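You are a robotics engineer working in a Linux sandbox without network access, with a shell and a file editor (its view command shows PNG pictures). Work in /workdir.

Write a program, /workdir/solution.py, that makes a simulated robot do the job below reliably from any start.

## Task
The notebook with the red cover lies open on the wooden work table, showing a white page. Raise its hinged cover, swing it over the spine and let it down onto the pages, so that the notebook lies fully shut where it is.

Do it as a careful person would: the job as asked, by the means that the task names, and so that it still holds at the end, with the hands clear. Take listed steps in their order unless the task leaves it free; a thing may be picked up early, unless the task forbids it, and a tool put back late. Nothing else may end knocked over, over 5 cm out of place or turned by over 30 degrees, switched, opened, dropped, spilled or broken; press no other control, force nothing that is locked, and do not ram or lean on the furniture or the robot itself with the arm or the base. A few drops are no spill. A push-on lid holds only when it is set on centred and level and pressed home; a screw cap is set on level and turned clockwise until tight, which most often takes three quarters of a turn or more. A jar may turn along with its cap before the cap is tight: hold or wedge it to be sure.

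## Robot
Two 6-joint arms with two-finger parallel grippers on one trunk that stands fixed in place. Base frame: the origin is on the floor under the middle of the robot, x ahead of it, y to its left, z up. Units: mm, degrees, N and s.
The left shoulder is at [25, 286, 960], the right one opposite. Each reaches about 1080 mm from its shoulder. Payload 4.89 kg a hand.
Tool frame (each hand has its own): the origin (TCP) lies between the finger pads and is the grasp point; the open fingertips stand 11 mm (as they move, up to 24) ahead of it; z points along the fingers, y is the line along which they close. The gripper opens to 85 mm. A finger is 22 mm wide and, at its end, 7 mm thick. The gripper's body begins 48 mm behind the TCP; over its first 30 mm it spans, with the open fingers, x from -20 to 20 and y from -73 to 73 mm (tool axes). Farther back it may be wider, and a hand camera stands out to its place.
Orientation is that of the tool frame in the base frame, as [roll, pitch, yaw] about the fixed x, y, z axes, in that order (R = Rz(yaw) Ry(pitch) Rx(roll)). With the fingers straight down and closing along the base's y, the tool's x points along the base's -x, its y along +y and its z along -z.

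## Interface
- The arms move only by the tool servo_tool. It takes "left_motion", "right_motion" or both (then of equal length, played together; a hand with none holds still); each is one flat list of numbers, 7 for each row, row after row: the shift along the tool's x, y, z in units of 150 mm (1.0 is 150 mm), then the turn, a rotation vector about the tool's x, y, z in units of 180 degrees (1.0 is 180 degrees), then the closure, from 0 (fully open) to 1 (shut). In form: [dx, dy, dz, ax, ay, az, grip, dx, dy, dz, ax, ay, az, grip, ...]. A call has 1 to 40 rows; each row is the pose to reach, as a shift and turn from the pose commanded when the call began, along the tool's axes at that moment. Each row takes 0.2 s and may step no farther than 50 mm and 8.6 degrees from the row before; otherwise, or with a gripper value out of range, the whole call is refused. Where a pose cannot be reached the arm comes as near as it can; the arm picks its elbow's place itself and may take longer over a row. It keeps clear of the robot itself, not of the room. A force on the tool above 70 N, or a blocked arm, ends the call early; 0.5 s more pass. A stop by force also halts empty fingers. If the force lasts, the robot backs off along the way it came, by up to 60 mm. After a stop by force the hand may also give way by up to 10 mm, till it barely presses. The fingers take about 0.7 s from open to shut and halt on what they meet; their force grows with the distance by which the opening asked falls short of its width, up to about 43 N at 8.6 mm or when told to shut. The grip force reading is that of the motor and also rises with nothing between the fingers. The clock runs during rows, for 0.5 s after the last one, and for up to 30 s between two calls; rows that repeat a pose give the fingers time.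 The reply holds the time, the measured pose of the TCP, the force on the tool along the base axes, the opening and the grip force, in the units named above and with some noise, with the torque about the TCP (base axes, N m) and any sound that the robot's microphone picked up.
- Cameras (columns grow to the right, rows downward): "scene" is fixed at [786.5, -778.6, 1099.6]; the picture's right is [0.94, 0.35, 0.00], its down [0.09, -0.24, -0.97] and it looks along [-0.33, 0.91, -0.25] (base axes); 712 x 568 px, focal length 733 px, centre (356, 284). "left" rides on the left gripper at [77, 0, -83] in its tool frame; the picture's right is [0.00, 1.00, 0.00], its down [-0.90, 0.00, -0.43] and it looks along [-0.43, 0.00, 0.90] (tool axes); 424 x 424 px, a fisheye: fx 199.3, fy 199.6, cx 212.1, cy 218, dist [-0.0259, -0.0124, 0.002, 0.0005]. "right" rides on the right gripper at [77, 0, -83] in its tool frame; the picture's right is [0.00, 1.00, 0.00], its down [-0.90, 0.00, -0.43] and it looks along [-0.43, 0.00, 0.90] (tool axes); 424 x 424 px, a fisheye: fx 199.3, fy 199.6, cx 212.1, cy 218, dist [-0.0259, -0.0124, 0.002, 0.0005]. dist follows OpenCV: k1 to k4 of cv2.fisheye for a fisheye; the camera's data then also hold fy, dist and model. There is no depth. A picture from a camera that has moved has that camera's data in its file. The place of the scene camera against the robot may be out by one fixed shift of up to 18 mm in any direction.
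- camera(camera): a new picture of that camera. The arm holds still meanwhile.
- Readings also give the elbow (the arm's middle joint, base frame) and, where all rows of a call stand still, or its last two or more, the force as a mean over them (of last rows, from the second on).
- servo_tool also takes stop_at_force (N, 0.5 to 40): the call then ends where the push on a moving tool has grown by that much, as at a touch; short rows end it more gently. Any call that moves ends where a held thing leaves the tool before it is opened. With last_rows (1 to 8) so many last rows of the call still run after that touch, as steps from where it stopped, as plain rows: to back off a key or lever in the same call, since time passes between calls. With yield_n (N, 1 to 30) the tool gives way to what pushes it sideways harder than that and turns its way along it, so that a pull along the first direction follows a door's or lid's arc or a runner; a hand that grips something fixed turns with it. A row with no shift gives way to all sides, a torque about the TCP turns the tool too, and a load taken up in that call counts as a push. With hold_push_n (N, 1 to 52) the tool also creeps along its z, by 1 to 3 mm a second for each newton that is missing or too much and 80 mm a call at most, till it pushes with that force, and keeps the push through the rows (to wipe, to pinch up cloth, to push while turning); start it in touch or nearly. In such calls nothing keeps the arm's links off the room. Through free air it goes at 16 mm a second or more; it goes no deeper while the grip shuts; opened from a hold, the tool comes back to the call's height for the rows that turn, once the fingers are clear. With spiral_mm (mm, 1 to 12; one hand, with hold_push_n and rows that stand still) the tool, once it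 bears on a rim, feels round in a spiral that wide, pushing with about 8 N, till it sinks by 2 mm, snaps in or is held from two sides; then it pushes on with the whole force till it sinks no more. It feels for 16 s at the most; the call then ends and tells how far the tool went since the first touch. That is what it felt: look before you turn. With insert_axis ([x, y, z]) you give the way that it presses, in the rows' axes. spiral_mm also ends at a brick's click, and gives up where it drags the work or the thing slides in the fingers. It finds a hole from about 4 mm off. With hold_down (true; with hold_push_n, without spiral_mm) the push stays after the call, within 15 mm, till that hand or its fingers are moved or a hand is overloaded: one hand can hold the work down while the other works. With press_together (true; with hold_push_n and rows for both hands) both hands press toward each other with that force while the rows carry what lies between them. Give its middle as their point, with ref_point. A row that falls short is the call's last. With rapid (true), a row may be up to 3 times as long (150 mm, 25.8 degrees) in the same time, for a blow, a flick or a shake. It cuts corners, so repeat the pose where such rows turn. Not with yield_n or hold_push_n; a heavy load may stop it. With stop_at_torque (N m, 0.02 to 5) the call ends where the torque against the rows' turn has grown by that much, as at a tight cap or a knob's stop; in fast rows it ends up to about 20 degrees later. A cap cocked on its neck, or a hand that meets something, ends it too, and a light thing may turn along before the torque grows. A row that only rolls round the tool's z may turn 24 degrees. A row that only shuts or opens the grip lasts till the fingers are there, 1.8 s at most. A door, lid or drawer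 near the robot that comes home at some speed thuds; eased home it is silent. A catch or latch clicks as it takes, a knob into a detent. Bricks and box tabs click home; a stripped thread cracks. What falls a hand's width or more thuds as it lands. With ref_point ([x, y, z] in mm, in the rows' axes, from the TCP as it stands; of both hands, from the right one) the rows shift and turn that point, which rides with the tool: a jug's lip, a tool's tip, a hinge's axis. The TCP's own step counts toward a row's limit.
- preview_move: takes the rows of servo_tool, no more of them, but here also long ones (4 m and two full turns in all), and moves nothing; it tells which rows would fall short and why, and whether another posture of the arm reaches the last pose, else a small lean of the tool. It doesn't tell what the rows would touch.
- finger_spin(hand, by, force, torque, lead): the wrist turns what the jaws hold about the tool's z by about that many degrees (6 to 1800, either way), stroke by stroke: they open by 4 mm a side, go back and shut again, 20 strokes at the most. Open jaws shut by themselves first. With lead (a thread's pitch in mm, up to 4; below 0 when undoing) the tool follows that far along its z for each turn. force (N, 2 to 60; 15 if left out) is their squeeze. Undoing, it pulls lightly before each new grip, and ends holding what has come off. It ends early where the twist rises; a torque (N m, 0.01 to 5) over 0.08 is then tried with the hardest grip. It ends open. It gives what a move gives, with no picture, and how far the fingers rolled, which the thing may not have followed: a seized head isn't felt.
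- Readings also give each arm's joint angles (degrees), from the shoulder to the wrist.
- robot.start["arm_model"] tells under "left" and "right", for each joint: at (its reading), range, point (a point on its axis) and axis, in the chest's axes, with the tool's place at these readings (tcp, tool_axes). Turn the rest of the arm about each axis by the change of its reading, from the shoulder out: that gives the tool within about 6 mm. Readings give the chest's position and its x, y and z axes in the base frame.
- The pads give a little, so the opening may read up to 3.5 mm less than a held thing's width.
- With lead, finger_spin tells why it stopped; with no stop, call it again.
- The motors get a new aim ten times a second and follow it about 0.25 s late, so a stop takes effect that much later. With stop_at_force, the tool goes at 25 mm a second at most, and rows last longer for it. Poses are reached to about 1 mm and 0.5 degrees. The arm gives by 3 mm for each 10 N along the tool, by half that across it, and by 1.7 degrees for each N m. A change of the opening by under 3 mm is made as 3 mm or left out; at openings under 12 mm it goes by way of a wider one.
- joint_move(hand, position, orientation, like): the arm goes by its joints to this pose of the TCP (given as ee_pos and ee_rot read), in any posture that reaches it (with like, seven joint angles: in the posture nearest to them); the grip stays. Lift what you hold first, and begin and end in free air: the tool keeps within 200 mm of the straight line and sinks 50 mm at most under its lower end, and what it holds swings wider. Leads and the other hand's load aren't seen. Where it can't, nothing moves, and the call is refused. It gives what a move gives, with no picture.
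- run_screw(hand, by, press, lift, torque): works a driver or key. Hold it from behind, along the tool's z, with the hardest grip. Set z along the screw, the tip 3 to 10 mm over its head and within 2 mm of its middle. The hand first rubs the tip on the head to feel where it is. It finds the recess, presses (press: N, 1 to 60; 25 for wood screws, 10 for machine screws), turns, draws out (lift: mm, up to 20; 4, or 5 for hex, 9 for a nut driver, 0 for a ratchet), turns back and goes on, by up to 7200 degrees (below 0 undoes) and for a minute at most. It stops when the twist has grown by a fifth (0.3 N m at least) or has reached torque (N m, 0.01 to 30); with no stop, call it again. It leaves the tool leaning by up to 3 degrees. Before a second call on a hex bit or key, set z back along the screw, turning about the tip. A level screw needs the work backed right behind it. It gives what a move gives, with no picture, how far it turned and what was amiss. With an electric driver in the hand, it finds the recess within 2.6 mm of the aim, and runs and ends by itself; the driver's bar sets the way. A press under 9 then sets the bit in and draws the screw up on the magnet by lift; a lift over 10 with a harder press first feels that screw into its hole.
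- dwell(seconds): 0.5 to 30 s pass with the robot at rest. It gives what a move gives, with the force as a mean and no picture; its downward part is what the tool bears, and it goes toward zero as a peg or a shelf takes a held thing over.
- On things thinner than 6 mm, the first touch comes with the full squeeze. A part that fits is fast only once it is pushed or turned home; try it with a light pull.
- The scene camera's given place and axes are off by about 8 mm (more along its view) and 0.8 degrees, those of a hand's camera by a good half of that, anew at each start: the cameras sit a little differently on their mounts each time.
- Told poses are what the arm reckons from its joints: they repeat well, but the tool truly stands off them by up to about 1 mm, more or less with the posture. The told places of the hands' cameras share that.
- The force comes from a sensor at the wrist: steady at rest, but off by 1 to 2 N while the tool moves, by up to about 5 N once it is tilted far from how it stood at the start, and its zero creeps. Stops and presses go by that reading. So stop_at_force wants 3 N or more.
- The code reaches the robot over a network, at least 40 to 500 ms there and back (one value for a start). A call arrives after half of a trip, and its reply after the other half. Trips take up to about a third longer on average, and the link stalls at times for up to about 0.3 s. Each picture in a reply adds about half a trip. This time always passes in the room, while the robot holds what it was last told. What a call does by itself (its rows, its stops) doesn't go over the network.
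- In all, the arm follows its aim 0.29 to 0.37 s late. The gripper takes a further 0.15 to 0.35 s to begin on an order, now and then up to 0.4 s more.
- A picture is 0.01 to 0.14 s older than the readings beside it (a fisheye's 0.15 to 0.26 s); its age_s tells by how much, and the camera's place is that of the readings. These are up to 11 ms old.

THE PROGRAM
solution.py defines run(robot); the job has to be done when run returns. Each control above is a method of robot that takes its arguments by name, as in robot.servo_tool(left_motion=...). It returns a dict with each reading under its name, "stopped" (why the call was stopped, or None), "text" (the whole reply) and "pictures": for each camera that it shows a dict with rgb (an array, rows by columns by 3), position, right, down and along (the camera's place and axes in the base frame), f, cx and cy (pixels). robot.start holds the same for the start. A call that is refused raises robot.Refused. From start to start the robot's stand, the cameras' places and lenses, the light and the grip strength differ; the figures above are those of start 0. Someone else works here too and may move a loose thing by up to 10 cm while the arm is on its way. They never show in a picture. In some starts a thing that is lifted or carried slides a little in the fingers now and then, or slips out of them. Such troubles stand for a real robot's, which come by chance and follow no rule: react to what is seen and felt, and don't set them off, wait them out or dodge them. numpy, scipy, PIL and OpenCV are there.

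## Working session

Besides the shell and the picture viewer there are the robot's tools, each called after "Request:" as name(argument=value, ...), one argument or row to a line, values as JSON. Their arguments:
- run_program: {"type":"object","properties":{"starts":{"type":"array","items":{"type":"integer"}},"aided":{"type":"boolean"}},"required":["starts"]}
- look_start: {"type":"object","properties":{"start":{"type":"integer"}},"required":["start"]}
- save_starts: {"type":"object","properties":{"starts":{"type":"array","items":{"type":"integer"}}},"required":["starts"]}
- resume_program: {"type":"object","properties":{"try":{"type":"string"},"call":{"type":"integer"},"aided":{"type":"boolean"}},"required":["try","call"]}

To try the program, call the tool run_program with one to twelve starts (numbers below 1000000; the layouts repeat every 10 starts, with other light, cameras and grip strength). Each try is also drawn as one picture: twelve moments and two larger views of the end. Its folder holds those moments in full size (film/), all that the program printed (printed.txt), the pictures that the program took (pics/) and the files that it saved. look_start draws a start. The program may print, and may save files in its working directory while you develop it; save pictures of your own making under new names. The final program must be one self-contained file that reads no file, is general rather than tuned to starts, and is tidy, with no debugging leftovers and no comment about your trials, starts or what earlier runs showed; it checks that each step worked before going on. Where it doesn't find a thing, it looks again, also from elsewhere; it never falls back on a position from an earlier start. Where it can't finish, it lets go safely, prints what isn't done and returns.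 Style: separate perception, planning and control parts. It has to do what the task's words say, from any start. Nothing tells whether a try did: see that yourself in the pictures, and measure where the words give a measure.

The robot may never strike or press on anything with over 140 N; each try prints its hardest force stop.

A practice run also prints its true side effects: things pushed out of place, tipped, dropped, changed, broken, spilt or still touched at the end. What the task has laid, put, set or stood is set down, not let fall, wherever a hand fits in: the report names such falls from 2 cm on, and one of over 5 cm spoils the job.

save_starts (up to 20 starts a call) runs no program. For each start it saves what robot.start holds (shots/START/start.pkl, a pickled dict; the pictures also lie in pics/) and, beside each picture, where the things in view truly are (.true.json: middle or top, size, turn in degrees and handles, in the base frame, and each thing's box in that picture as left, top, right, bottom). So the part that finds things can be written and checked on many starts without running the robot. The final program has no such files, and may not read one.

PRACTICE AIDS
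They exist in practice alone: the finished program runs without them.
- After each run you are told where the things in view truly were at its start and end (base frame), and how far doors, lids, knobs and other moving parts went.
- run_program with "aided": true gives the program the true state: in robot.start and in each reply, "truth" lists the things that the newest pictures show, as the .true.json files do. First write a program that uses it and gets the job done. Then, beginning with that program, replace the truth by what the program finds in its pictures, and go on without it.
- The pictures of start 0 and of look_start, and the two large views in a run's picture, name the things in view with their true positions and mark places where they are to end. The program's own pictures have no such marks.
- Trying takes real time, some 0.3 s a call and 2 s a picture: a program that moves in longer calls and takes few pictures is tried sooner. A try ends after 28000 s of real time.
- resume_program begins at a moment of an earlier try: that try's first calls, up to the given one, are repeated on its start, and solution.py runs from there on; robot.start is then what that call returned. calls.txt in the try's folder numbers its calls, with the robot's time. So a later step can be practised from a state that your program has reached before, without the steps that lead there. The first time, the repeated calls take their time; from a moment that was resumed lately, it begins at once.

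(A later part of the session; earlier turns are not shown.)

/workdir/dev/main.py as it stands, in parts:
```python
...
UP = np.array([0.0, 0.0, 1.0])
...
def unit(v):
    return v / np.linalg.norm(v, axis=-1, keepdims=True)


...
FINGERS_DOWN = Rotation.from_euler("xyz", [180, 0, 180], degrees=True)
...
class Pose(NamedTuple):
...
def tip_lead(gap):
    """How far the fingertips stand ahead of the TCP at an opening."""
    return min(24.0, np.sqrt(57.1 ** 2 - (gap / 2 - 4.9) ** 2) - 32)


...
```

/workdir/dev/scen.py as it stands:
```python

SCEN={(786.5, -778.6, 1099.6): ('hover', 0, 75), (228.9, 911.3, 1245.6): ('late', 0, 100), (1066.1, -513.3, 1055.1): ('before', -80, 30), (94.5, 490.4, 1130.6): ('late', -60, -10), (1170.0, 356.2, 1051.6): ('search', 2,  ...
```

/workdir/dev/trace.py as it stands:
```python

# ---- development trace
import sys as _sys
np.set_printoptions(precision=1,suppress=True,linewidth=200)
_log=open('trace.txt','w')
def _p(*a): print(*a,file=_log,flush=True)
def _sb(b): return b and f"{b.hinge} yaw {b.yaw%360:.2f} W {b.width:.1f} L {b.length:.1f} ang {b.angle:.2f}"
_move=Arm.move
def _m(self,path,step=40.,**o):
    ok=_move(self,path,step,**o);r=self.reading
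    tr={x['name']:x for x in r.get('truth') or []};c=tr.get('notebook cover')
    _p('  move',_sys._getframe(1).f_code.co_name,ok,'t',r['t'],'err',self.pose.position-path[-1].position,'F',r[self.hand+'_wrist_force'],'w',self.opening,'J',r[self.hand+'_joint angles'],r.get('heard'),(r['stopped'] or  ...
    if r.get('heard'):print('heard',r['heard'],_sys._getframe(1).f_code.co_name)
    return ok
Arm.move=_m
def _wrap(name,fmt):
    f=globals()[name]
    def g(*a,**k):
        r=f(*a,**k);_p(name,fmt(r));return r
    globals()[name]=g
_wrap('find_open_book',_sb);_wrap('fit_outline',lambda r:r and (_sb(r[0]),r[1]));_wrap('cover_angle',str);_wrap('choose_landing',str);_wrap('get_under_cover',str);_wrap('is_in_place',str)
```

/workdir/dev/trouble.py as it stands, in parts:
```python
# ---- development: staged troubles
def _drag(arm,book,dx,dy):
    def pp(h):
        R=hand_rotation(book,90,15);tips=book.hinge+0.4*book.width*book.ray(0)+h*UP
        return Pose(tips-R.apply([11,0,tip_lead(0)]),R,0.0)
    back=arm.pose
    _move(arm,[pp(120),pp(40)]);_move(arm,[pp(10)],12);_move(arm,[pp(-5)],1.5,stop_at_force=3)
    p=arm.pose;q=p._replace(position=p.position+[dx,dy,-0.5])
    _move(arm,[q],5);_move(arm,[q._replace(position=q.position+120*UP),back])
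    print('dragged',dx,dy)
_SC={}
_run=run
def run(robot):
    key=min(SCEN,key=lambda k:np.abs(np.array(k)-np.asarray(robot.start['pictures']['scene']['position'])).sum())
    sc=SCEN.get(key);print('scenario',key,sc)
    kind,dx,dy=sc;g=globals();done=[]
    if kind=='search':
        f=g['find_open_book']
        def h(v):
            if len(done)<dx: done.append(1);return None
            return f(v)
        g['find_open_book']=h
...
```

Request:
run_program(
  starts=[0,1,2,3,4,5,6,8],
  aided=true,
)

```text
start 0: the program ran to its end; ended at 82 s after 45 calls; force stops 0; side effects: none; picture: runs/011_start0/film.png
truly, at the start (base frame, mm): notebook cover middle [660.0, -145.0, 729.0], turned to 178.0 degrees (shut 0.0, open 178.0); notebook middle [660.0, 20.0, 723.0], turned 90.0 degrees; tape label middle [762.0, -152.0, 723.0], turned -86.0 degrees
truly, at the end (base frame, mm): notebook cover middle [661.0, 24.0, 726.0], turned to -0.0 degrees (shut 0.0, open 178.0); notebook middle [661.0, 24.0, 723.0], turned 90.0 degrees; tape label middle [730.0, -152.0, 722.0], turned -99.0 degrees; tape label middle [762.0, -152.0, 723.0], turned -86.0 degrees; tape label middle [794.0, -152.0, 722.0], turned -79.0 degrees; tongs middle [915.0, -75.0, 735.0], turned 4.0 degrees; fresh tissue middle [829.0, 200.0, 721.0], its own corners [[781.0, 255.0, 721.0], [770.0, 156.0, 720.0], [873.0, 145.0, 720.0], [882.0, 244.0, 720.0]], 100% lying open; marker pen middle [990.0, -10.0, 729.0], turned -15.0 degrees; tin lid middle [995.0, 200.0, 769.0], turned -50.0 degrees; empty tin middle [995.0, 200.0, 747.0], turned -50.0 degrees; spoon middle [840.0, 315.0, 729.0], turned 6.0 degrees; tin lid middle [1062.0, 125.0, 769.0], turned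 -10.0 degrees; empty tin middle [1062.0, 125.0, 747.0], turned -10.0 degrees
truly, parts that move: notebook cover turns from 0 (shut) to 178 (open) degrees: 178 at the start, -0 to 178 on the way, -0 at the end
scenario (786.5, -778.6, 1099.6) ('hover', 0, 75)
dragged 0 75
heard thud let_down
Done: the notebook lies shut.

start 1: the program ran to its end; ended at 115 s after 68 calls; force stops 0; side effects: none; picture: runs/011_start1/film.png
truly, at the start (base frame, mm): notebook cover middle [710.0, -145.0, 729.0], turned to 178.0 degrees (shut 0.0, open 178.0); notebook middle [710.0, 20.0, 723.0], turned 90.0 degrees; fresh tissue middle [879.0, 200.0, 721.0], its own corners [[831.0, 255.0, 721.0], [820.0, 156.0, 720.0], [923.0, 145.0, 720.0], [932.0, 244.0, 720.0]], 100% lying open; tape label middle [844.0, -152.0, 722.0], turned -79.0 degrees; spoon middle [890.0, 315.0, 729.0], turned 6.0 degrees
truly, at the end (base frame, mm): notebook cover middle [713.0, 56.0, 726.0], turned to -0.0 degrees (shut 0.0, open 178.0); notebook middle [713.0, 56.0, 723.0], turned 91.0 degrees; fresh tissue middle [879.0, 200.0, 721.0], its own corners [[831.0, 255.0, 721.0], [820.0, 156.0, 720.0], [923.0, 145.0, 720.0], [932.0, 244.0, 720.0]], 100% lying open; tape label middle [780.0, -152.0, 722.0], turned -99.0 degrees; tape label middle [812.0, -152.0, 723.0], turned -86.0 degrees; tape label middle [844.0, -152.0, 722.0], turned -79.0 degrees; tongs middle [965.0, -75.0, 735.0], turned 4.0 degrees; marker pen middle [1040.0, -10.0, 729.0], turned -15.0 degrees; tin lid middle [1045.0, 200.0, 769.0], turned -50.0 degrees; spoon middle [890.0, 315.0, 729.0], turned 6.0 degrees; empty tin middle [1045.0, 200.0, 747.0], turned -50.0 degrees; tin lid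 middle [1112.0, 125.0, 769.0], turned -10.0 degrees; empty tin middle [1112.0, 125.0, 747.0], turned -10.0 degrees; tin lid middle [1095.0, 285.0, 769.0], turned -90.0 degrees; empty tin middle [1095.0, 285.0, 747.0], turned -90.0 degrees
truly, parts that move: notebook cover turns from 0 (shut) to 178 (open) degrees: 178 at the start, -0 to 178 on the way, -0 at the end
scenario (228.9, 911.3, 1245.6) ('late', 0, 100)
dragged 0 100
Setback: the cover did not come along with the hand.
heard thud let_down
Done: the notebook lies shut.

start 2: the program ran to its end; ended at 98 s after 57 calls; force stops 0; side effects: none; picture: runs/011_start2/film.png
truly, at the start (base frame, mm): notebook cover middle [710.0, -95.0, 729.0], turned to 178.0 degrees (shut 0.0, open 178.0); notebook middle [710.0, 70.0, 723.0], turned 90.0 degrees
truly, at the end (base frame, mm): notebook cover middle [700.0, 74.0, 726.0], turned to -0.0 degrees (shut 0.0, open 178.0); notebook middle [700.0, 74.0, 723.0], turned 90.0 degrees; tape label middle [780.0, -102.0, 722.0], turned -99.0 degrees; tape label middle [812.0, -102.0, 723.0], turned -86.0 degrees; tape label middle [844.0, -102.0, 722.0], turned -79.0 degrees; fresh tissue middle [879.0, 250.0, 721.0], its own corners [[831.0, 305.0, 721.0], [820.0, 206.0, 720.0], [923.0, 195.0, 720.0], [932.0, 294.0, 720.0]], 100% lying open; tongs middle [965.0, -25.0, 735.0], turned 4.0 degrees; marker pen middle [1040.0, 40.0, 729.0], turned -15.0 degrees; tin lid middle [1045.0, 250.0, 769.0], turned -50.0 degrees; spoon middle [890.0, 365.0, 729.0], turned 6.0 degrees; empty tin middle [1045.0, 250.0, 747.0], turned -50.0 degrees; tin lid middle [1112.0, 175.0, 769.0], turned -10.0 degrees; empty tin middle [1112.0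, 175.0, 747.0], turned -10.0 degrees
truly, parts that move: notebook cover turns from 0 (shut) to 178 (open) degrees: 178 at the start, -0 to 178 on the way, -0 at the end
scenario (1066.1, -513.3, 1055.1) ('before', -80, 30)
dragged -80 30
Done: the notebook lies shut.

start 3: the program ran to its end; ended at 82 s after 45 calls; force stops 0; side effects: none; picture: runs/011_start3/film.png
truly, at the start (base frame, mm): notebook cover middle [660.0, -145.0, 729.0], turned to 178.0 degrees (shut 0.0, open 178.0); notebook middle [660.0, 20.0, 723.0], turned 90.0 degrees
truly, at the end (base frame, mm): notebook cover middle [643.0, 17.0, 726.0], turned to -0.0 degrees (shut 0.0, open 178.0); notebook middle [643.0, 17.0, 723.0], turned 90.0 degrees; tape label middle [730.0, -152.0, 722.0], turned -99.0 degrees; tape label middle [762.0, -152.0, 723.0], turned -86.0 degrees; tape label middle [794.0, -152.0, 722.0], turned -79.0 degrees; tongs middle [915.0, -75.0, 735.0], turned 4.0 degrees; fresh tissue middle [829.0, 200.0, 721.0], its own corners [[781.0, 255.0, 721.0], [770.0, 156.0, 720.0], [873.0, 145.0, 720.0], [882.0, 244.0, 720.0]], 100% lying open; marker pen middle [990.0, -10.0, 729.0], turned -15.0 degrees; tin lid middle [995.0, 200.0, 769.0], turned -50.0 degrees; empty tin middle [995.0, 200.0, 747.0], turned -50.0 degrees; spoon middle [840.0, 315.0, 729.0], turned 6.0 degrees; tin lid middle [1062.0, 125.0, 769.0], turned -10.0 degrees; empty tin middle [1062.0, 125.0, 747.0], turned -10.0 degrees
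truly, parts that move: notebook cover turns from 0 (shut) to 178 (open) degrees: 178 at the start, -0 to 178 on the way, -0 at the end
scenario (94.5, 490.4, 1130.6) ('late', -60, -10)
dragged -60 -10
Done: the notebook lies shut.

start 4: the program ran to its end; ended at 86 s after 54 calls; force stops 0; side effects: none; picture: runs/011_start4/film.png
truly, at the start (base frame, mm): notebook cover middle [710.0, -145.0, 729.0], turned to 178.0 degrees (shut 0.0, open 178.0); tape label middle [812.0, -152.0, 723.0], turned -86.0 degrees; notebook middle [710.0, 20.0, 723.0], turned 90.0 degrees; tape label middle [844.0, -152.0, 722.0], turned -79.0 degrees
truly, at the end (base frame, mm): notebook cover middle [710.0, 20.0, 726.0], turned to -0.0 degrees (shut 0.0, open 178.0); notebook middle [710.0, 20.0, 723.0], turned 90.0 degrees; tape label middle [780.0, -152.0, 722.0], turned -99.0 degrees; tape label middle [812.0, -152.0, 723.0], turned -86.0 degrees; tape label middle [844.0, -152.0, 722.0], turned -79.0 degrees; tongs middle [965.0, -75.0, 735.0], turned 4.0 degrees; fresh tissue middle [879.0, 200.0, 721.0], its own corners [[831.0, 255.0, 721.0], [820.0, 156.0, 720.0], [923.0, 145.0, 720.0], [932.0, 244.0, 720.0]], 100% lying open; marker pen middle [1040.0, -10.0, 729.0], turned -15.0 degrees; tin lid middle [1045.0, 200.0, 769.0], turned -50.0 degrees; empty tin middle [1045.0, 200.0, 747.0], turned -50.0 degrees; spoon middle [890.0, 315.0, 729.0], turned 6.0 degrees; tin lid middle [1112.0, 125.0, 769.0], turned -10.0 degrees; empty tin middle [1112.0, 125.0, 747.0], turned -10.0 degrees
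truly, parts that move: notebook cover turns from 0 (shut) to 178 (open) degrees: 178 at the start, -0 to 178 on the way, -0 at the end
scenario (1170.0, 356.2, 1051.6) ('search', 2, 0)
Done: the notebook lies shut.

start 5: the program ran to its end; ended at 97 s after 63 calls; force stops 0; side effects: none; picture: runs/011_start5/film.png
truly, at the start (base frame, mm): notebook cover middle [710.0, -95.0, 729.0], turned to 178.0 degrees (shut 0.0, open 178.0)
truly, at the end (base frame, mm): notebook cover middle [710.0, 70.0, 726.0], turned to -0.0 degrees (shut 0.0, open 178.0); notebook middle [710.0, 70.0, 723.0], turned 90.0 degrees; tape label middle [780.0, -102.0, 722.0], turned -99.0 degrees; tape label middle [812.0, -102.0, 723.0], turned -86.0 degrees; tape label middle [844.0, -102.0, 722.0], turned -79.0 degrees; tongs middle [965.0, -25.0, 735.0], turned 4.0 degrees; fresh tissue middle [879.0, 250.0, 721.0], its own corners [[831.0, 305.0, 721.0], [820.0, 206.0, 720.0], [923.0, 195.0, 720.0], [932.0, 294.0, 720.0]], 100% lying open; marker pen middle [1040.0, 40.0, 729.0], turned -15.0 degrees; tin lid middle [1045.0, 250.0, 769.0], turned -50.0 degrees; empty tin middle [1045.0, 250.0, 747.0], turned -50.0 degrees; spoon middle [890.0, 365.0, 729.0], turned 6.0 degrees; tin lid middle [1112.0, 175.0, 769.0], turned -10.0 degrees; empty tin middle [1112.0, 175.0, 747.0], turned -10.0 degrees
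truly, parts that move: notebook cover turns from 0 (shut) to 178 (open) degrees: 178 at the start, -0 to 178 on the way, -0 at the end
scenario (993.4, -549.3, 1118.9) ('alarm', 1, 0)
Setback: the cover did not come along with the hand.
heard thud let_down
Done: the notebook lies shut.

start 6: the program ran to its end; ended at 131 s after 67 calls; force stops 0; side effects: none; picture: runs/011_start6/film.png
truly, at the start (base frame, mm): notebook cover middle [660.0, -145.0, 729.0], turned to 178.0 degrees (shut 0.0, open 178.0); notebook middle [660.0, 20.0, 723.0], turned 90.0 degrees
truly, at the end (base frame, mm): notebook cover middle [660.0, 20.0, 726.0], turned to -0.0 degrees (shut 0.0, open 178.0); notebook middle [660.0, 20.0, 723.0], turned 90.0 degrees; tape label middle [730.0, -152.0, 722.0], turned -99.0 degrees; tape label middle [762.0, -152.0, 723.0], turned -86.0 degrees; tape label middle [794.0, -152.0, 722.0], turned -79.0 degrees; tongs middle [915.0, -75.0, 735.0], turned 4.0 degrees; fresh tissue middle [829.0, 200.0, 721.0], its own corners [[781.0, 255.0, 721.0], [770.0, 156.0, 720.0], [873.0, 145.0, 720.0], [882.0, 244.0, 720.0]], 100% lying open; marker pen middle [990.0, -10.0, 729.0], turned -15.0 degrees; tin lid middle [995.0, 200.0, 769.0], turned -50.0 degrees; empty tin middle [995.0, 200.0, 747.0], turned -50.0 degrees; spoon middle [840.0, 315.0, 729.0], turned 6.0 degrees; tin lid middle [1062.0, 125.0, 769.0], turned -10.0 degrees; empty tin middle [1062.0, 125.0, 747.0], turned -10.0 degrees
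truly, parts that move: notebook cover turns from 0 (shut) to 178 (open) degrees: 178 at the start, -0 to 178 on the way, -0 at the end
scenario (1121.8, -408.4, 1172.5) ('alarm', 2, 0)
Setback: the cover did not come along with the hand.
Done: the notebook lies shut.

start 8: the program ran to its end; ended at 94 s after 57 calls; force stops 0; side effects: none; picture: runs/011_start8/film.png
truly, at the start (base frame, mm): notebook cover middle [710.0, -95.0, 729.0], turned to 178.0 degrees (shut 0.0, open 178.0); tape label middle [844.0, -102.0, 722.0], turned -79.0 degrees; notebook middle [710.0, 70.0, 723.0], turned 90.0 degrees
truly, at the end (base frame, mm): notebook cover middle [712.0, 100.0, 726.0], turned to -0.0 degrees (shut 0.0, open 178.0); notebook middle [712.0, 100.0, 723.0], turned 87.0 degrees; fresh tissue middle [879.0, 250.0, 721.0], its own corners [[831.0, 305.0, 721.0], [820.0, 206.0, 720.0], [923.0, 195.0, 720.0], [932.0, 294.0, 720.0]], 100% lying open; tape label middle [780.0, -102.0, 722.0], turned -99.0 degrees; tape label middle [812.0, -102.0, 723.0], turned -86.0 degrees; tape label middle [844.0, -102.0, 722.0], turned -79.0 degrees; tongs middle [965.0, -25.0, 735.0], turned 4.0 degrees; marker pen middle [1040.0, 40.0, 729.0], turned -15.0 degrees; tin lid middle [1045.0, 250.0, 769.0], turned -50.0 degrees; spoon middle [890.0, 365.0, 729.0], turned 6.0 degrees; empty tin middle [1045.0, 250.0, 747.0], turned -50.0 degrees; tin lid middle [1112.0, 175.0, 769.0], turned -10.0 degrees; empty tin middle [1112.0, 175.0, 747.0], turned -10.0 degrees; tin lid middle [1095.0, 335.0, 769.0], turned -90.0 degrees; empty tin middle [1095.0, 335.0, 747.0], turned -90.0 degrees
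truly, parts that move: notebook cover turns from 0 (shut) to 178 (open) degrees: 178 at the start, -0 to 178 on the way, -0 at the end
scenario (98.0, -511.3, 1216.4) ('before', 0, 90)
dragged 0 90
heard thud let_down
Done: the notebook lies shut.
```

```bash
cd /workdir && grep -hE "^get_under|^choose|^is_in" runs/011_start{1,8}/trace.txt; python3 - <<'EOF'
s=open('dev/trouble.py').read()
i=s.index('def _drag');j=s.index('_SC={}')
s=s[:i]+'''def _drag(arm,book,dx,dy):
    back=arm.pose;R=FINGERS_DOWN
    def at(p): return Pose(np.array(p)+tip_lead(0)*UP,R,0.0)
    O=book.hinge
    if dy>0:   # push the cover's free edge; dx is the offset along it
        a=O+[dx,-book.width-20,-1];b=a+[0,dy+13,0]
    else:      # push the far side of the pages by dx; dy is the offset along it
        a=O+[book.length/2+22,-dy,-3.2];b=a+[dx-11,0,0]
    _move(arm,[at(a+[0,0,120]),at(a+[0,0,30])]);_move(arm,[at(a)],6);_move(arm,[at(b)],5)
    c=b+6*unit(a-b);_move(arm,[at(c),at(c+[0,0,120]),back])
    print('dragged',dx,dy)
'''+s[j:]
open('dev/trouble.py','w').write(s)
import pickle
sc={0:('hover',0,70),1:('late',0,100),2:('before',-80,-45),3:('late',-70,-60),4:('hover',35,60),8:('before',-10,90)}
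d={}
for i,v in sc.items():
    k=tuple(round(float(x),1) for x in pickle.load(open(f'/workdir/shots/{i}/start.pkl','rb'))['pictures']['scene']['position']);assert k not in d;d[k]=v
open('/workdir/dev/scen.py','w').write(f'\nSCEN={d}\n')
EOF
cat dev/main.py dev/trace.py dev/scen.py dev/trouble.py > solution.py && python3 -c "import solution" && rm -f trace.txt
```

```text
choose_landing Landing(pitch=50, lean=30)
is_in_place True
get_under_cover 27.0
choose_landing Landing(pitch=50, lean=30)
is_in_place True
get_under_cover 27.0
choose_landing Landing(pitch=50, lean=30)
is_in_place True
get_under_cover 27.0
```

Request:
run_program(
  starts=[0,1,2,3,4,8],
  aided=true,
)

```text
start 0: the program ran to its end; ended at 101 s after 64 calls; force stops 0; side effects: notebook was pushed out of place; picture: runs/012_start0/film.png
truly, at the start (base frame, mm): notebook cover middle [660.0, -145.0, 729.0], turned to 178.0 degrees (shut 0.0, open 178.0); notebook middle [660.0, 20.0, 723.0], turned 90.0 degrees; tape label middle [762.0, -152.0, 723.0], turned -86.0 degrees
truly, at the end (base frame, mm): notebook cover middle [660.0, 93.0, 726.0], turned to -0.0 degrees (shut 0.0, open 178.0); notebook middle [660.0, 93.0, 723.0], turned 90.0 degrees; fresh tissue middle [829.0, 200.0, 721.0], its own corners [[781.0, 255.0, 721.0], [770.0, 156.0, 720.0], [873.0, 145.0, 720.0], [882.0, 244.0, 720.0]], 100% lying open; tape label middle [730.0, -152.0, 722.0], turned -99.0 degrees; tape label middle [762.0, -152.0, 723.0], turned -86.0 degrees; tongs middle [915.0, -75.0, 735.0], turned 4.0 degrees; tape label middle [794.0, -152.0, 722.0], turned -79.0 degrees; spoon middle [840.0, 315.0, 729.0], turned 6.0 degrees; tin lid middle [995.0, 200.0,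 769.0], turned -50.0 degrees; empty tin middle [995.0, 200.0, 747.0], turned -50.0 degrees; marker pen middle [990.0, -10.0, 729.0], turned -15.0 degrees; tin lid middle [1062.0, 125.0, 769.0], turned -10.0 degrees; empty tin middle [1062.0, 125.0, 747.0], turned -10.0 degrees; tin lid middle [1045.0, 285.0, 769.0], turned -90.0 degrees; empty tin middle [1045.0, 285.0, 747.0], turned -90.0 degrees
truly, parts that move: notebook cover turns from 0 (shut) to 178 (open) degrees: 178 at the start, -0 to 178 on the way, -0 at the end
scenario (786.5, -778.6, 1099.6) ('hover', 0, 70)
dragged 0 70
Setback: the notebook is not where it was measured.
heard thud let_down
Done: the notebook lies shut.

start 1: the program ran to its end; ended at 137 s after 77 calls; force stops 0; side effects: notebook was pushed out of place; picture: runs/012_start1/film.png
truly, at the start (base frame, mm): notebook cover middle [710.0, -145.0, 729.0], turned to 178.0 degrees (shut 0.0, open 178.0); notebook middle [710.0, 20.0, 723.0], turned 90.0 degrees; fresh tissue middle [879.0, 200.0, 721.0], its own corners [[831.0, 255.0, 721.0], [820.0, 156.0, 720.0], [923.0, 145.0, 720.0], [932.0, 244.0, 720.0]], 100% lying open; tape label middle [844.0, -152.0, 722.0], turned -79.0 degrees; spoon middle [890.0, 315.0, 729.0], turned 6.0 degrees
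truly, at the end (base frame, mm): notebook cover middle [710.0, 125.0, 726.0], turned to -0.0 degrees (shut 0.0, open 178.0); notebook middle [710.0, 125.0, 723.0], turned 90.0 degrees; fresh tissue middle [879.0, 200.0, 721.0], its own corners [[831.0, 255.0, 721.0], [820.0, 156.0, 720.0], [923.0, 145.0, 720.0], [932.0, 244.0, 720.0]], 100% lying open; spoon middle [890.0, 315.0, 729.0], turned 6.0 degrees; tape label middle [780.0, -152.0, 722.0], turned -99.0 degrees; tongs middle [965.0, -75.0, 735.0], turned 4.0 degrees; tin lid middle [1045.0, 200.0, 769.0], turned -50.0 degrees; tape label middle [812.0, -152.0, 723.0], turned -86.0 degrees; tape label middle [844.0, -152.0, 722.0], turned -79.0 degrees; empty tin middle [1045.0, 200.0, 747.0], turned -50.0 degrees; marker pen middle [1040.0, -10.0, 729.0], turned -15.0 degrees; tin lid middle [1112.0, 125.0, 769.0], turned -10.0 degrees; empty tin middle [1112.0, 125.0, 747.0], turned -10.0 degrees; tin lid middle [1095.0, 285.0, 769.0], turned -90.0 degrees; empty tin middle [1095.0, 285.0, 747.0], turned -90.0 degrees
truly, parts that move: notebook cover turns from 0 (shut) to 178 (open) degrees: 178 at the start, -0 to 178 on the way, -0 at the end
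scenario (228.9, 911.3, 1245.6) ('late', 0, 100)
dragged 0 100
Setback: the cover is not over the pages.
heard thud let_down
Done: the notebook lies shut.

start 2: the program ran to its end; ended at 97 s after 56 calls; force stops 0; side effects: notebook was pushed out of place; picture: runs/012_start2/film.png
truly, at the start (base frame, mm): notebook cover middle [710.0, -95.0, 729.0], turned to 178.0 degrees (shut 0.0, open 178.0); notebook middle [710.0, 70.0, 723.0], turned 90.0 degrees
truly, at the end (base frame, mm): notebook cover middle [636.0, 77.0, 726.0], turned to -0.0 degrees (shut 0.0, open 178.0); notebook middle [636.0, 77.0, 723.0], turned 86.0 degrees; tape label middle [780.0, -102.0, 722.0], turned -99.0 degrees; tape label middle [812.0, -102.0, 723.0], turned -86.0 degrees; fresh tissue middle [879.0, 250.0, 721.0], its own corners [[831.0, 305.0, 721.0], [820.0, 206.0, 720.0], [923.0, 195.0, 720.0], [932.0, 294.0, 720.0]], 100% lying open; tongs middle [965.0, -25.0, 735.0], turned 4.0 degrees; marker pen middle [1040.0, 40.0, 729.0], turned -15.0 degrees; spoon middle [890.0, 365.0, 729.0], turned 6.0 degrees; tin lid middle [1045.0, 250.0, 769.0], turned -50.0 degrees; empty tin middle [1045.0, 250.0, 747.0], turned -50.0 degrees
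truly, parts that move: notebook cover turns from 0 (shut) to 178 (open) degrees: 178 at the start, -0 to 178 on the way, -0 at the end
scenario (1066.1, -513.3, 1055.1) ('before', -80, -45)
dragged -80 -45
heard thud let_down
Done: the notebook lies shut.

start 3: the program ran to its end; ended at 181 s after 128 calls; force stops 0; side effects: notebook was pushed out of place; picture: runs/012_start3/film.png
truly, at the start (base frame, mm): notebook cover middle [660.0, -145.0, 729.0], turned to 178.0 degrees (shut 0.0, open 178.0); notebook middle [660.0, 20.0, 723.0], turned 90.0 degrees
truly, at the end (base frame, mm): notebook cover middle [591.0, 22.0, 726.0], turned to -0.0 degrees (shut 0.0, open 178.0)
truly, parts that move: notebook cover turns from 0 (shut) to 178 (open) degrees: 178 at the start, -0 to 178 on the way, -0 at the end
scenario (94.5, 490.4, 1130.6) ('late', -70, -60)
dragged -70 -60
heard thud let_down
Setback: the cover was not seen to lie flat.
Setback: the open notebook could not be measured.
No open red notebook is in sight.
Not done: the notebook was not seen to lie shut.

start 4: the program ran to its end; ended at 108 s after 64 calls; force stops 0; side effects: notebook was pushed out of place; picture: runs/012_start4/film.png
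truly, at the start (base frame, mm): notebook cover middle [710.0, -145.0, 729.0], turned to 178.0 degrees (shut 0.0, open 178.0); tape label middle [812.0, -152.0, 723.0], turned -86.0 degrees; notebook middle [710.0, 20.0, 723.0], turned 90.0 degrees; tape label middle [844.0, -152.0, 722.0], turned -79.0 degrees
truly, at the end (base frame, mm): notebook cover middle [702.0, 81.0, 726.0], turned to -0.0 degrees (shut 0.0, open 178.0); notebook middle [702.0, 81.0, 723.0], turned 93.0 degrees; fresh tissue middle [879.0, 200.0, 721.0], its own corners [[831.0, 255.0, 721.0], [820.0, 156.0, 720.0], [923.0, 145.0, 720.0], [932.0, 244.0, 720.0]], 100% lying open; tape label middle [780.0, -152.0, 722.0], turned -99.0 degrees; tape label middle [812.0, -152.0, 723.0], turned -86.0 degrees; tape label middle [844.0, -152.0, 722.0], turned -79.0 degrees; tongs middle [965.0, -75.0, 735.0], turned 4.0 degrees; spoon middle [890.0, 315.0, 729.0], turned 6.0 degrees; tin lid middle [1045.0, 200.0, 769.0], turned -50.0 degrees; marker pen middle [1040.0, -10.0, 729.0], turned -15.0 degrees; empty tin middle [1045.0, 200.0, 747.0], turned -50.0 degrees; tin lid middle [1112.0, 125.0, 769.0], turned -10.0 degrees; empty tin middle [1112.0, 125.0, 747.0], turned -10.0 degrees; tin lid middle [1095.0, 285.0, 769.0], turned -90.0 degrees; empty tin middle [1095.0, 285.0, 747.0], turned -90.0 degrees
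truly, parts that move: notebook cover turns from 0 (shut) to 178 (open) degrees: 178 at the start, -0 to 178 on the way, -0 at the end
scenario (1170.0, 356.2, 1051.6) ('hover', 35, 60)
dragged 35 60
Setback: the notebook is not where it was measured.
Done: the notebook lies shut.

start 8: the program ran to its end; ended at 94 s after 60 calls; force stops 0; side effects: notebook was pushed out of place; picture: runs/012_start8/film.png
truly, at the start (base frame, mm): notebook cover middle [710.0, -95.0, 729.0], turned to 178.0 degrees (shut 0.0, open 178.0); tape label middle [844.0, -102.0, 722.0], turned -79.0 degrees; notebook middle [710.0, 70.0, 723.0], turned 90.0 degrees
truly, at the end (base frame, mm): notebook cover middle [713.0, 164.0, 726.0], turned to -0.0 degrees (shut 0.0, open 178.0); notebook middle [713.0, 164.0, 723.0], turned 90.0 degrees; fresh tissue middle [879.0, 250.0, 721.0], its own corners [[831.0, 305.0, 721.0], [820.0, 206.0, 720.0], [923.0, 195.0, 720.0], [932.0, 294.0, 720.0]], 100% lying open; spoon middle [890.0, 365.0, 729.0], turned 6.0 degrees; tape label middle [780.0, -102.0, 722.0], turned -99.0 degrees; tongs middle [965.0, -25.0, 735.0], turned 4.0 degrees; tape label middle [812.0, -102.0, 723.0], turned -86.0 degrees; tape label middle [844.0, -102.0, 722.0], turned -79.0 degrees; tin lid middle [1045.0, 250.0, 769.0], turned -50.0 degrees; empty tin middle [1045.0, 250.0, 747.0], turned -50.0 degrees; marker pen middle [1040.0, 40.0, 729.0], turned -15.0 degrees; tin lid middle [1112.0, 175.0, 769.0], turned -10.0 degrees; empty tin middle [1112.0, 175.0, 747.0], turned -10.0 degrees; tin lid middle [1095.0, 335.0, 769.0], turned -90.0 degrees; empty tin middle [1095.0, 335.0, 747.0], turned -90.0 degrees
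truly, parts that move: notebook cover turns from 0 (shut) to 178 (open) degrees: 178 at the start, -0 to 178 on the way, -0 at the end
scenario (98.0, -511.3, 1216.4) ('before', -10, 90)
dragged -10 90
Done: the notebook lies shut.
```

```bash
cd /workdir && for s in 0 1 8; do echo == $s; grep -E "^get_under|^choose|^is_in|move get_under|move swing|move let|^cover_angle|^fit|press_shut False" runs/012_start$s/trace.txt | sed -E 's/ J \[[^]]*\]//' | cut -c1-210; done
```

```text
== 0
fit_outline ('[661.1 -63.6 725.1] yaw 89.81 W 164.8 L 205.3 ang 177.66', array([ 2.5, -1. , -2. , -0. , -0.3,  0.1]))
choose_landing Landing(pitch=50, lean=30)
is_in_place False
fit_outline ('[658.3   9.4 725. ] yaw 89.87 W 164.5 L 205.4 ang 177.84', array([ 2.9, -5.4, -3.3, -0.4, -0.4,  0.1]))
choose_landing Landing(pitch=50, lean=30)
is_in_place True
  move get_under_cover True t 51.8 err [ 0.4 -0.7  0.3] F [1.3, -0.6, 0.4] w 29.7 None  (178.0, [660.0, 11.0, 726.0])
  move get_under_cover False t 55.1 err [ -0.1 -30.5  -0.4] F [1.2, -3.0, -0.3] w 30.0 None stopped in row 13 (right hand): the forc (178.0, [660.0, 11.0, 726.0])
  move get_under_cover True t 57.0 err [-0.7 -0.  -0.1] F [1.1, -0.4, 0.3] w 30.0 None  (178.0, [660.0, 11.0, 726.0])
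  move get_under_cover True t 58.0 err [0.1 0.2 0. ] F [1.2, -0.6, 0.2] w 29.7 None  (178.0, [660.0, 11.0, 726.0])
  move get_under_cover True t 61.0 err [ 0.5 -0.2  0.2] F [1.5, -1.2, 0.3] w 29.7 None  (178.0, [660.0, 11.0, 726.0])
get_under_cover 7.0
  move swing_over True t 65.2 err [-0.6 -0.2  0.6] F [0.6, 0.0, -0.3] w 14.0 None  (124.2, [660.0, 11.0, 726.0])
cover_angle 125
  move swing_over True t 72.2 err [-0.5 -0.4 -0.8] F [-3.3, -1.2, -2.9] w 30.0 None  (44.3, [660.0, 11.0, 726.0])
cover_angle 50
  move let_down True t 81.7 err [ 0.6  0.4 -0.6] F [-3.4, -0.9, -3.3] w 30.0 thud  (-0.0, [660.0, 11.0, 726.0])
  move let_down True t 83.5 err [-0.2 -0.4 -0.3] F [-3.6, -0.6, -4.0] w 30.0 None  (-0.0, [660.0, 11.0, 726.0])
cover_angle 0
  move press_shut False t 93.4 err [-0.3  0.1  5.8] F [-0.8, 0.2, -0.5] w 0.0 None stopped in row 12 (right hand): the forc (-0.0, [660.0, 11.0, 726.0])
fit_outline ('[658.3  11.  725. ] yaw 89.94 W 164.5 L 205.4 ang -0.12', array([ 2.9, -5.4, -3.3, -0.4, -0.4,  0.1]))
== 1
fit_outline ('[712.6 -61.9 725.1] yaw 89.73 W 164.6 L 205.1 ang 177.69', array([ 2.5, -0.3, -0.7, -0.2, -0.2,  0.3]))
choose_landing Landing(pitch=50, lean=30)
is_in_place True
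  move get_under_cover True t 36.9 err [-1.2  0.4  0.1] F [1.3, 2.0, -1.9] w 29.9 None  (178.0, [710.0, 43.0, 726.0])
  move get_under_cover True t 42.3 err [ 0.7 -1.3 -0.2] F [0.8, 1.8, -1.4] w 29.9 None  (178.0, [710.0, 43.0, 726.0])
get_under_cover 27.0
  move swing_over True t 46.5 err [ 0.2 -0.2  1.1] F [0.7, 0.5, -0.9] w 14.0 None  (178.0, [710.0, 43.0, 726.0])
cover_angle 0
  move swing_over True t 54.2 err [-0.5 -0.3 -2.3] F [-0.6, -0.5, 2.5] w 29.9 None  (178.0, [710.0, 43.0, 726.0])
cover_angle 0
  move let_down True t 63.4 err [-0.9  0.5  0.8] F [0.1, -1.2, 4.3] w 30.4 None  (178.0, [710.0, 43.0, 726.0])
  move let_down True t 65.2 err [ 0.1 -0.2 -0.4] F [-0.8, -0.6, 1.8] w 29.9 None  (178.0, [710.0, 43.0, 726.0])
cover_angle 55
fit_outline ('[709.6  43.3 725.4] yaw 90.25 W 164.6 L 205.5 ang 177.92', array([ 2.2, -4.4, -2.9, -0.6, -0.2,  0.1]))
choose_landing Landing(pitch=50, lean=30)
is_in_place True
  move get_under_cover True t 88.5 err [ 0.6 -0.4  0.2] F [0.9, 1.8, -1.2] w 29.9 None  (178.0, [710.0, 43.0, 726.0])
  move get_under_cover False t 90.8 err [  0.9 -37.1  12.1] F [0.6, 2.1, 0.2] w 29.6 None stopped in row 8 (right hand): the force (178.0, [710.0, 43.0, 726.0])
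  move get_under_cover True t 92.3 err [-0.9 -0.1 -0.2] F [0.6, 2.2, -2.3] w 29.9 None  (178.0, [710.0, 43.0, 726.0])
  move get_under_cover True t 93.2 err [ 0.1  0.3 -0.3] F [1.1, 1.9, -1.5] w 29.9 None  (178.0, [710.0, 43.0, 726.0])
  move get_under_cover True t 96.2 err [0.2 0.  0. ] F [0.6, 1.3, -1.5] w 29.9 None  (178.0, [710.0, 43.0, 726.0])
get_under_cover 7.0
  move swing_over True t 100.3 err [0.9 0.3 0.8] F [0.9, 0.8, -0.7] w 14.0 None  (123.7, [710.0, 43.0, 726.0])
cover_angle 125
  move swing_over True t 107.1 err [-0.6 -0.5 -0.2] F [-0.7, -0.6, 2.5] w 29.9 None  (44.2, [710.0, 43.0, 726.0])
cover_angle 50
  move let_down True t 116.4 err [ 0.  -0.5 -0.7] F [-0.8, -0.7, 2.1] w 29.9 thud  (-0.0, [710.0, 43.0, 726.0])
  move let_down True t 118.2 err [-0.4  0.5  0.3] F [-0.7, -0.7, 2.1] w 29.9 None  (-0.0, [710.0, 43.0, 726.0])
cover_angle 0
  move press_shut False t 129.1 err [0.4 0.4 5.8] F [-0.1, 0.2, 1.4] w 0.0 None stopped in row 12 (right hand): the forc (-0.0, [710.0, 43.0, 726.0])
fit_outline ('[710.   44.7 725.4] yaw 90.40 W 164.6 L 205.5 ang 0.01', array([ 2.2, -4.4, -2.9, -0.6, -0.2,  0.1]))
== 8
fit_outline ('[710.2 -12.4 725.2] yaw 89.88 W 164.7 L 205.3 ang 177.62', array([ 8.8, -1.1, -1.1, -0.7, -0. , -0.1]))
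fit_outline ('[711.2  81.5 725.4] yaw 89.59 W 164.6 L 205.3 ang 177.73', array([ 8.7, -1.8, -1.7, -0.7, -0.1, -0.2]))
choose_landing Landing(pitch=55, lean=38)
is_in_place True
  move get_under_cover True t 47.5 err [ 0.3 -0.4  0.3] F [1.9, -0.1, -1.2] w 29.6 None  (178.0, [712.0, 82.0, 726.0])
  move get_under_cover False t 49.9 err [ -0.5 -36.6  11.4] F [2.4, 0.7, 0.2] w 29.6 None stopped in row 9 (right hand): the force (178.0, [712.0, 82.0, 726.0])
  move get_under_cover True t 51.3 err [ 0.1 -0.3 -0.9] F [2.9, 0.2, -1.4] w 29.6 None  (178.0, [712.0, 82.0, 726.0])
  move get_under_cover True t 52.3 err [-0.5  0.8  0.6] F [2.9, -0.1, -1.3] w 29.6 None  (178.0, [712.0, 82.0, 726.0])
  move get_under_cover True t 55.4 err [ 0.2 -0.  -0. ] F [2.2, -0.4, -1.4] w 29.6 None  (177.9, [712.0, 82.0, 726.0])
get_under_cover 7.0
  move swing_over True t 59.5 err [-0.9 -0.5 -0.1] F [1.2, -0.1, -0.8] w 13.7 None  (124.3, [712.0, 82.0, 726.0])
cover_angle 125
  move swing_over True t 66.1 err [-0.2 -0.1  0.1] F [-1.8, 1.2, -1.0] w 33.2 None  (44.3, [712.0, 82.0, 726.0])
cover_angle 45
  move let_down True t 75.4 err [-0.4 -0.2 -0.9] F [-1.9, 0.7, -0.7] w 33.2 None  (-0.0, [712.0, 82.0, 726.0])
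  move let_down True t 77.1 err [ 0.1  0.7 -0. ] F [-2.3, 0.8, -1.2] w 33.2 None  (-0.0, [712.0, 82.0, 726.0])
cover_angle 0
  move press_shut False t 86.9 err [0.1 0.3 5.8] F [-0.3, 0.5, 0.7] w 0.0 None stopped in row 12 (right hand): the forc (-0.0, [712.0, 82.0, 726.0])
fit_outline ('[710.7  82.8 725.4] yaw 89.54 W 164.6 L 205.3 ang 0.07', array([ 8.7, -1.8, -1.7, -0.7, -0.1, -0.2]))
```

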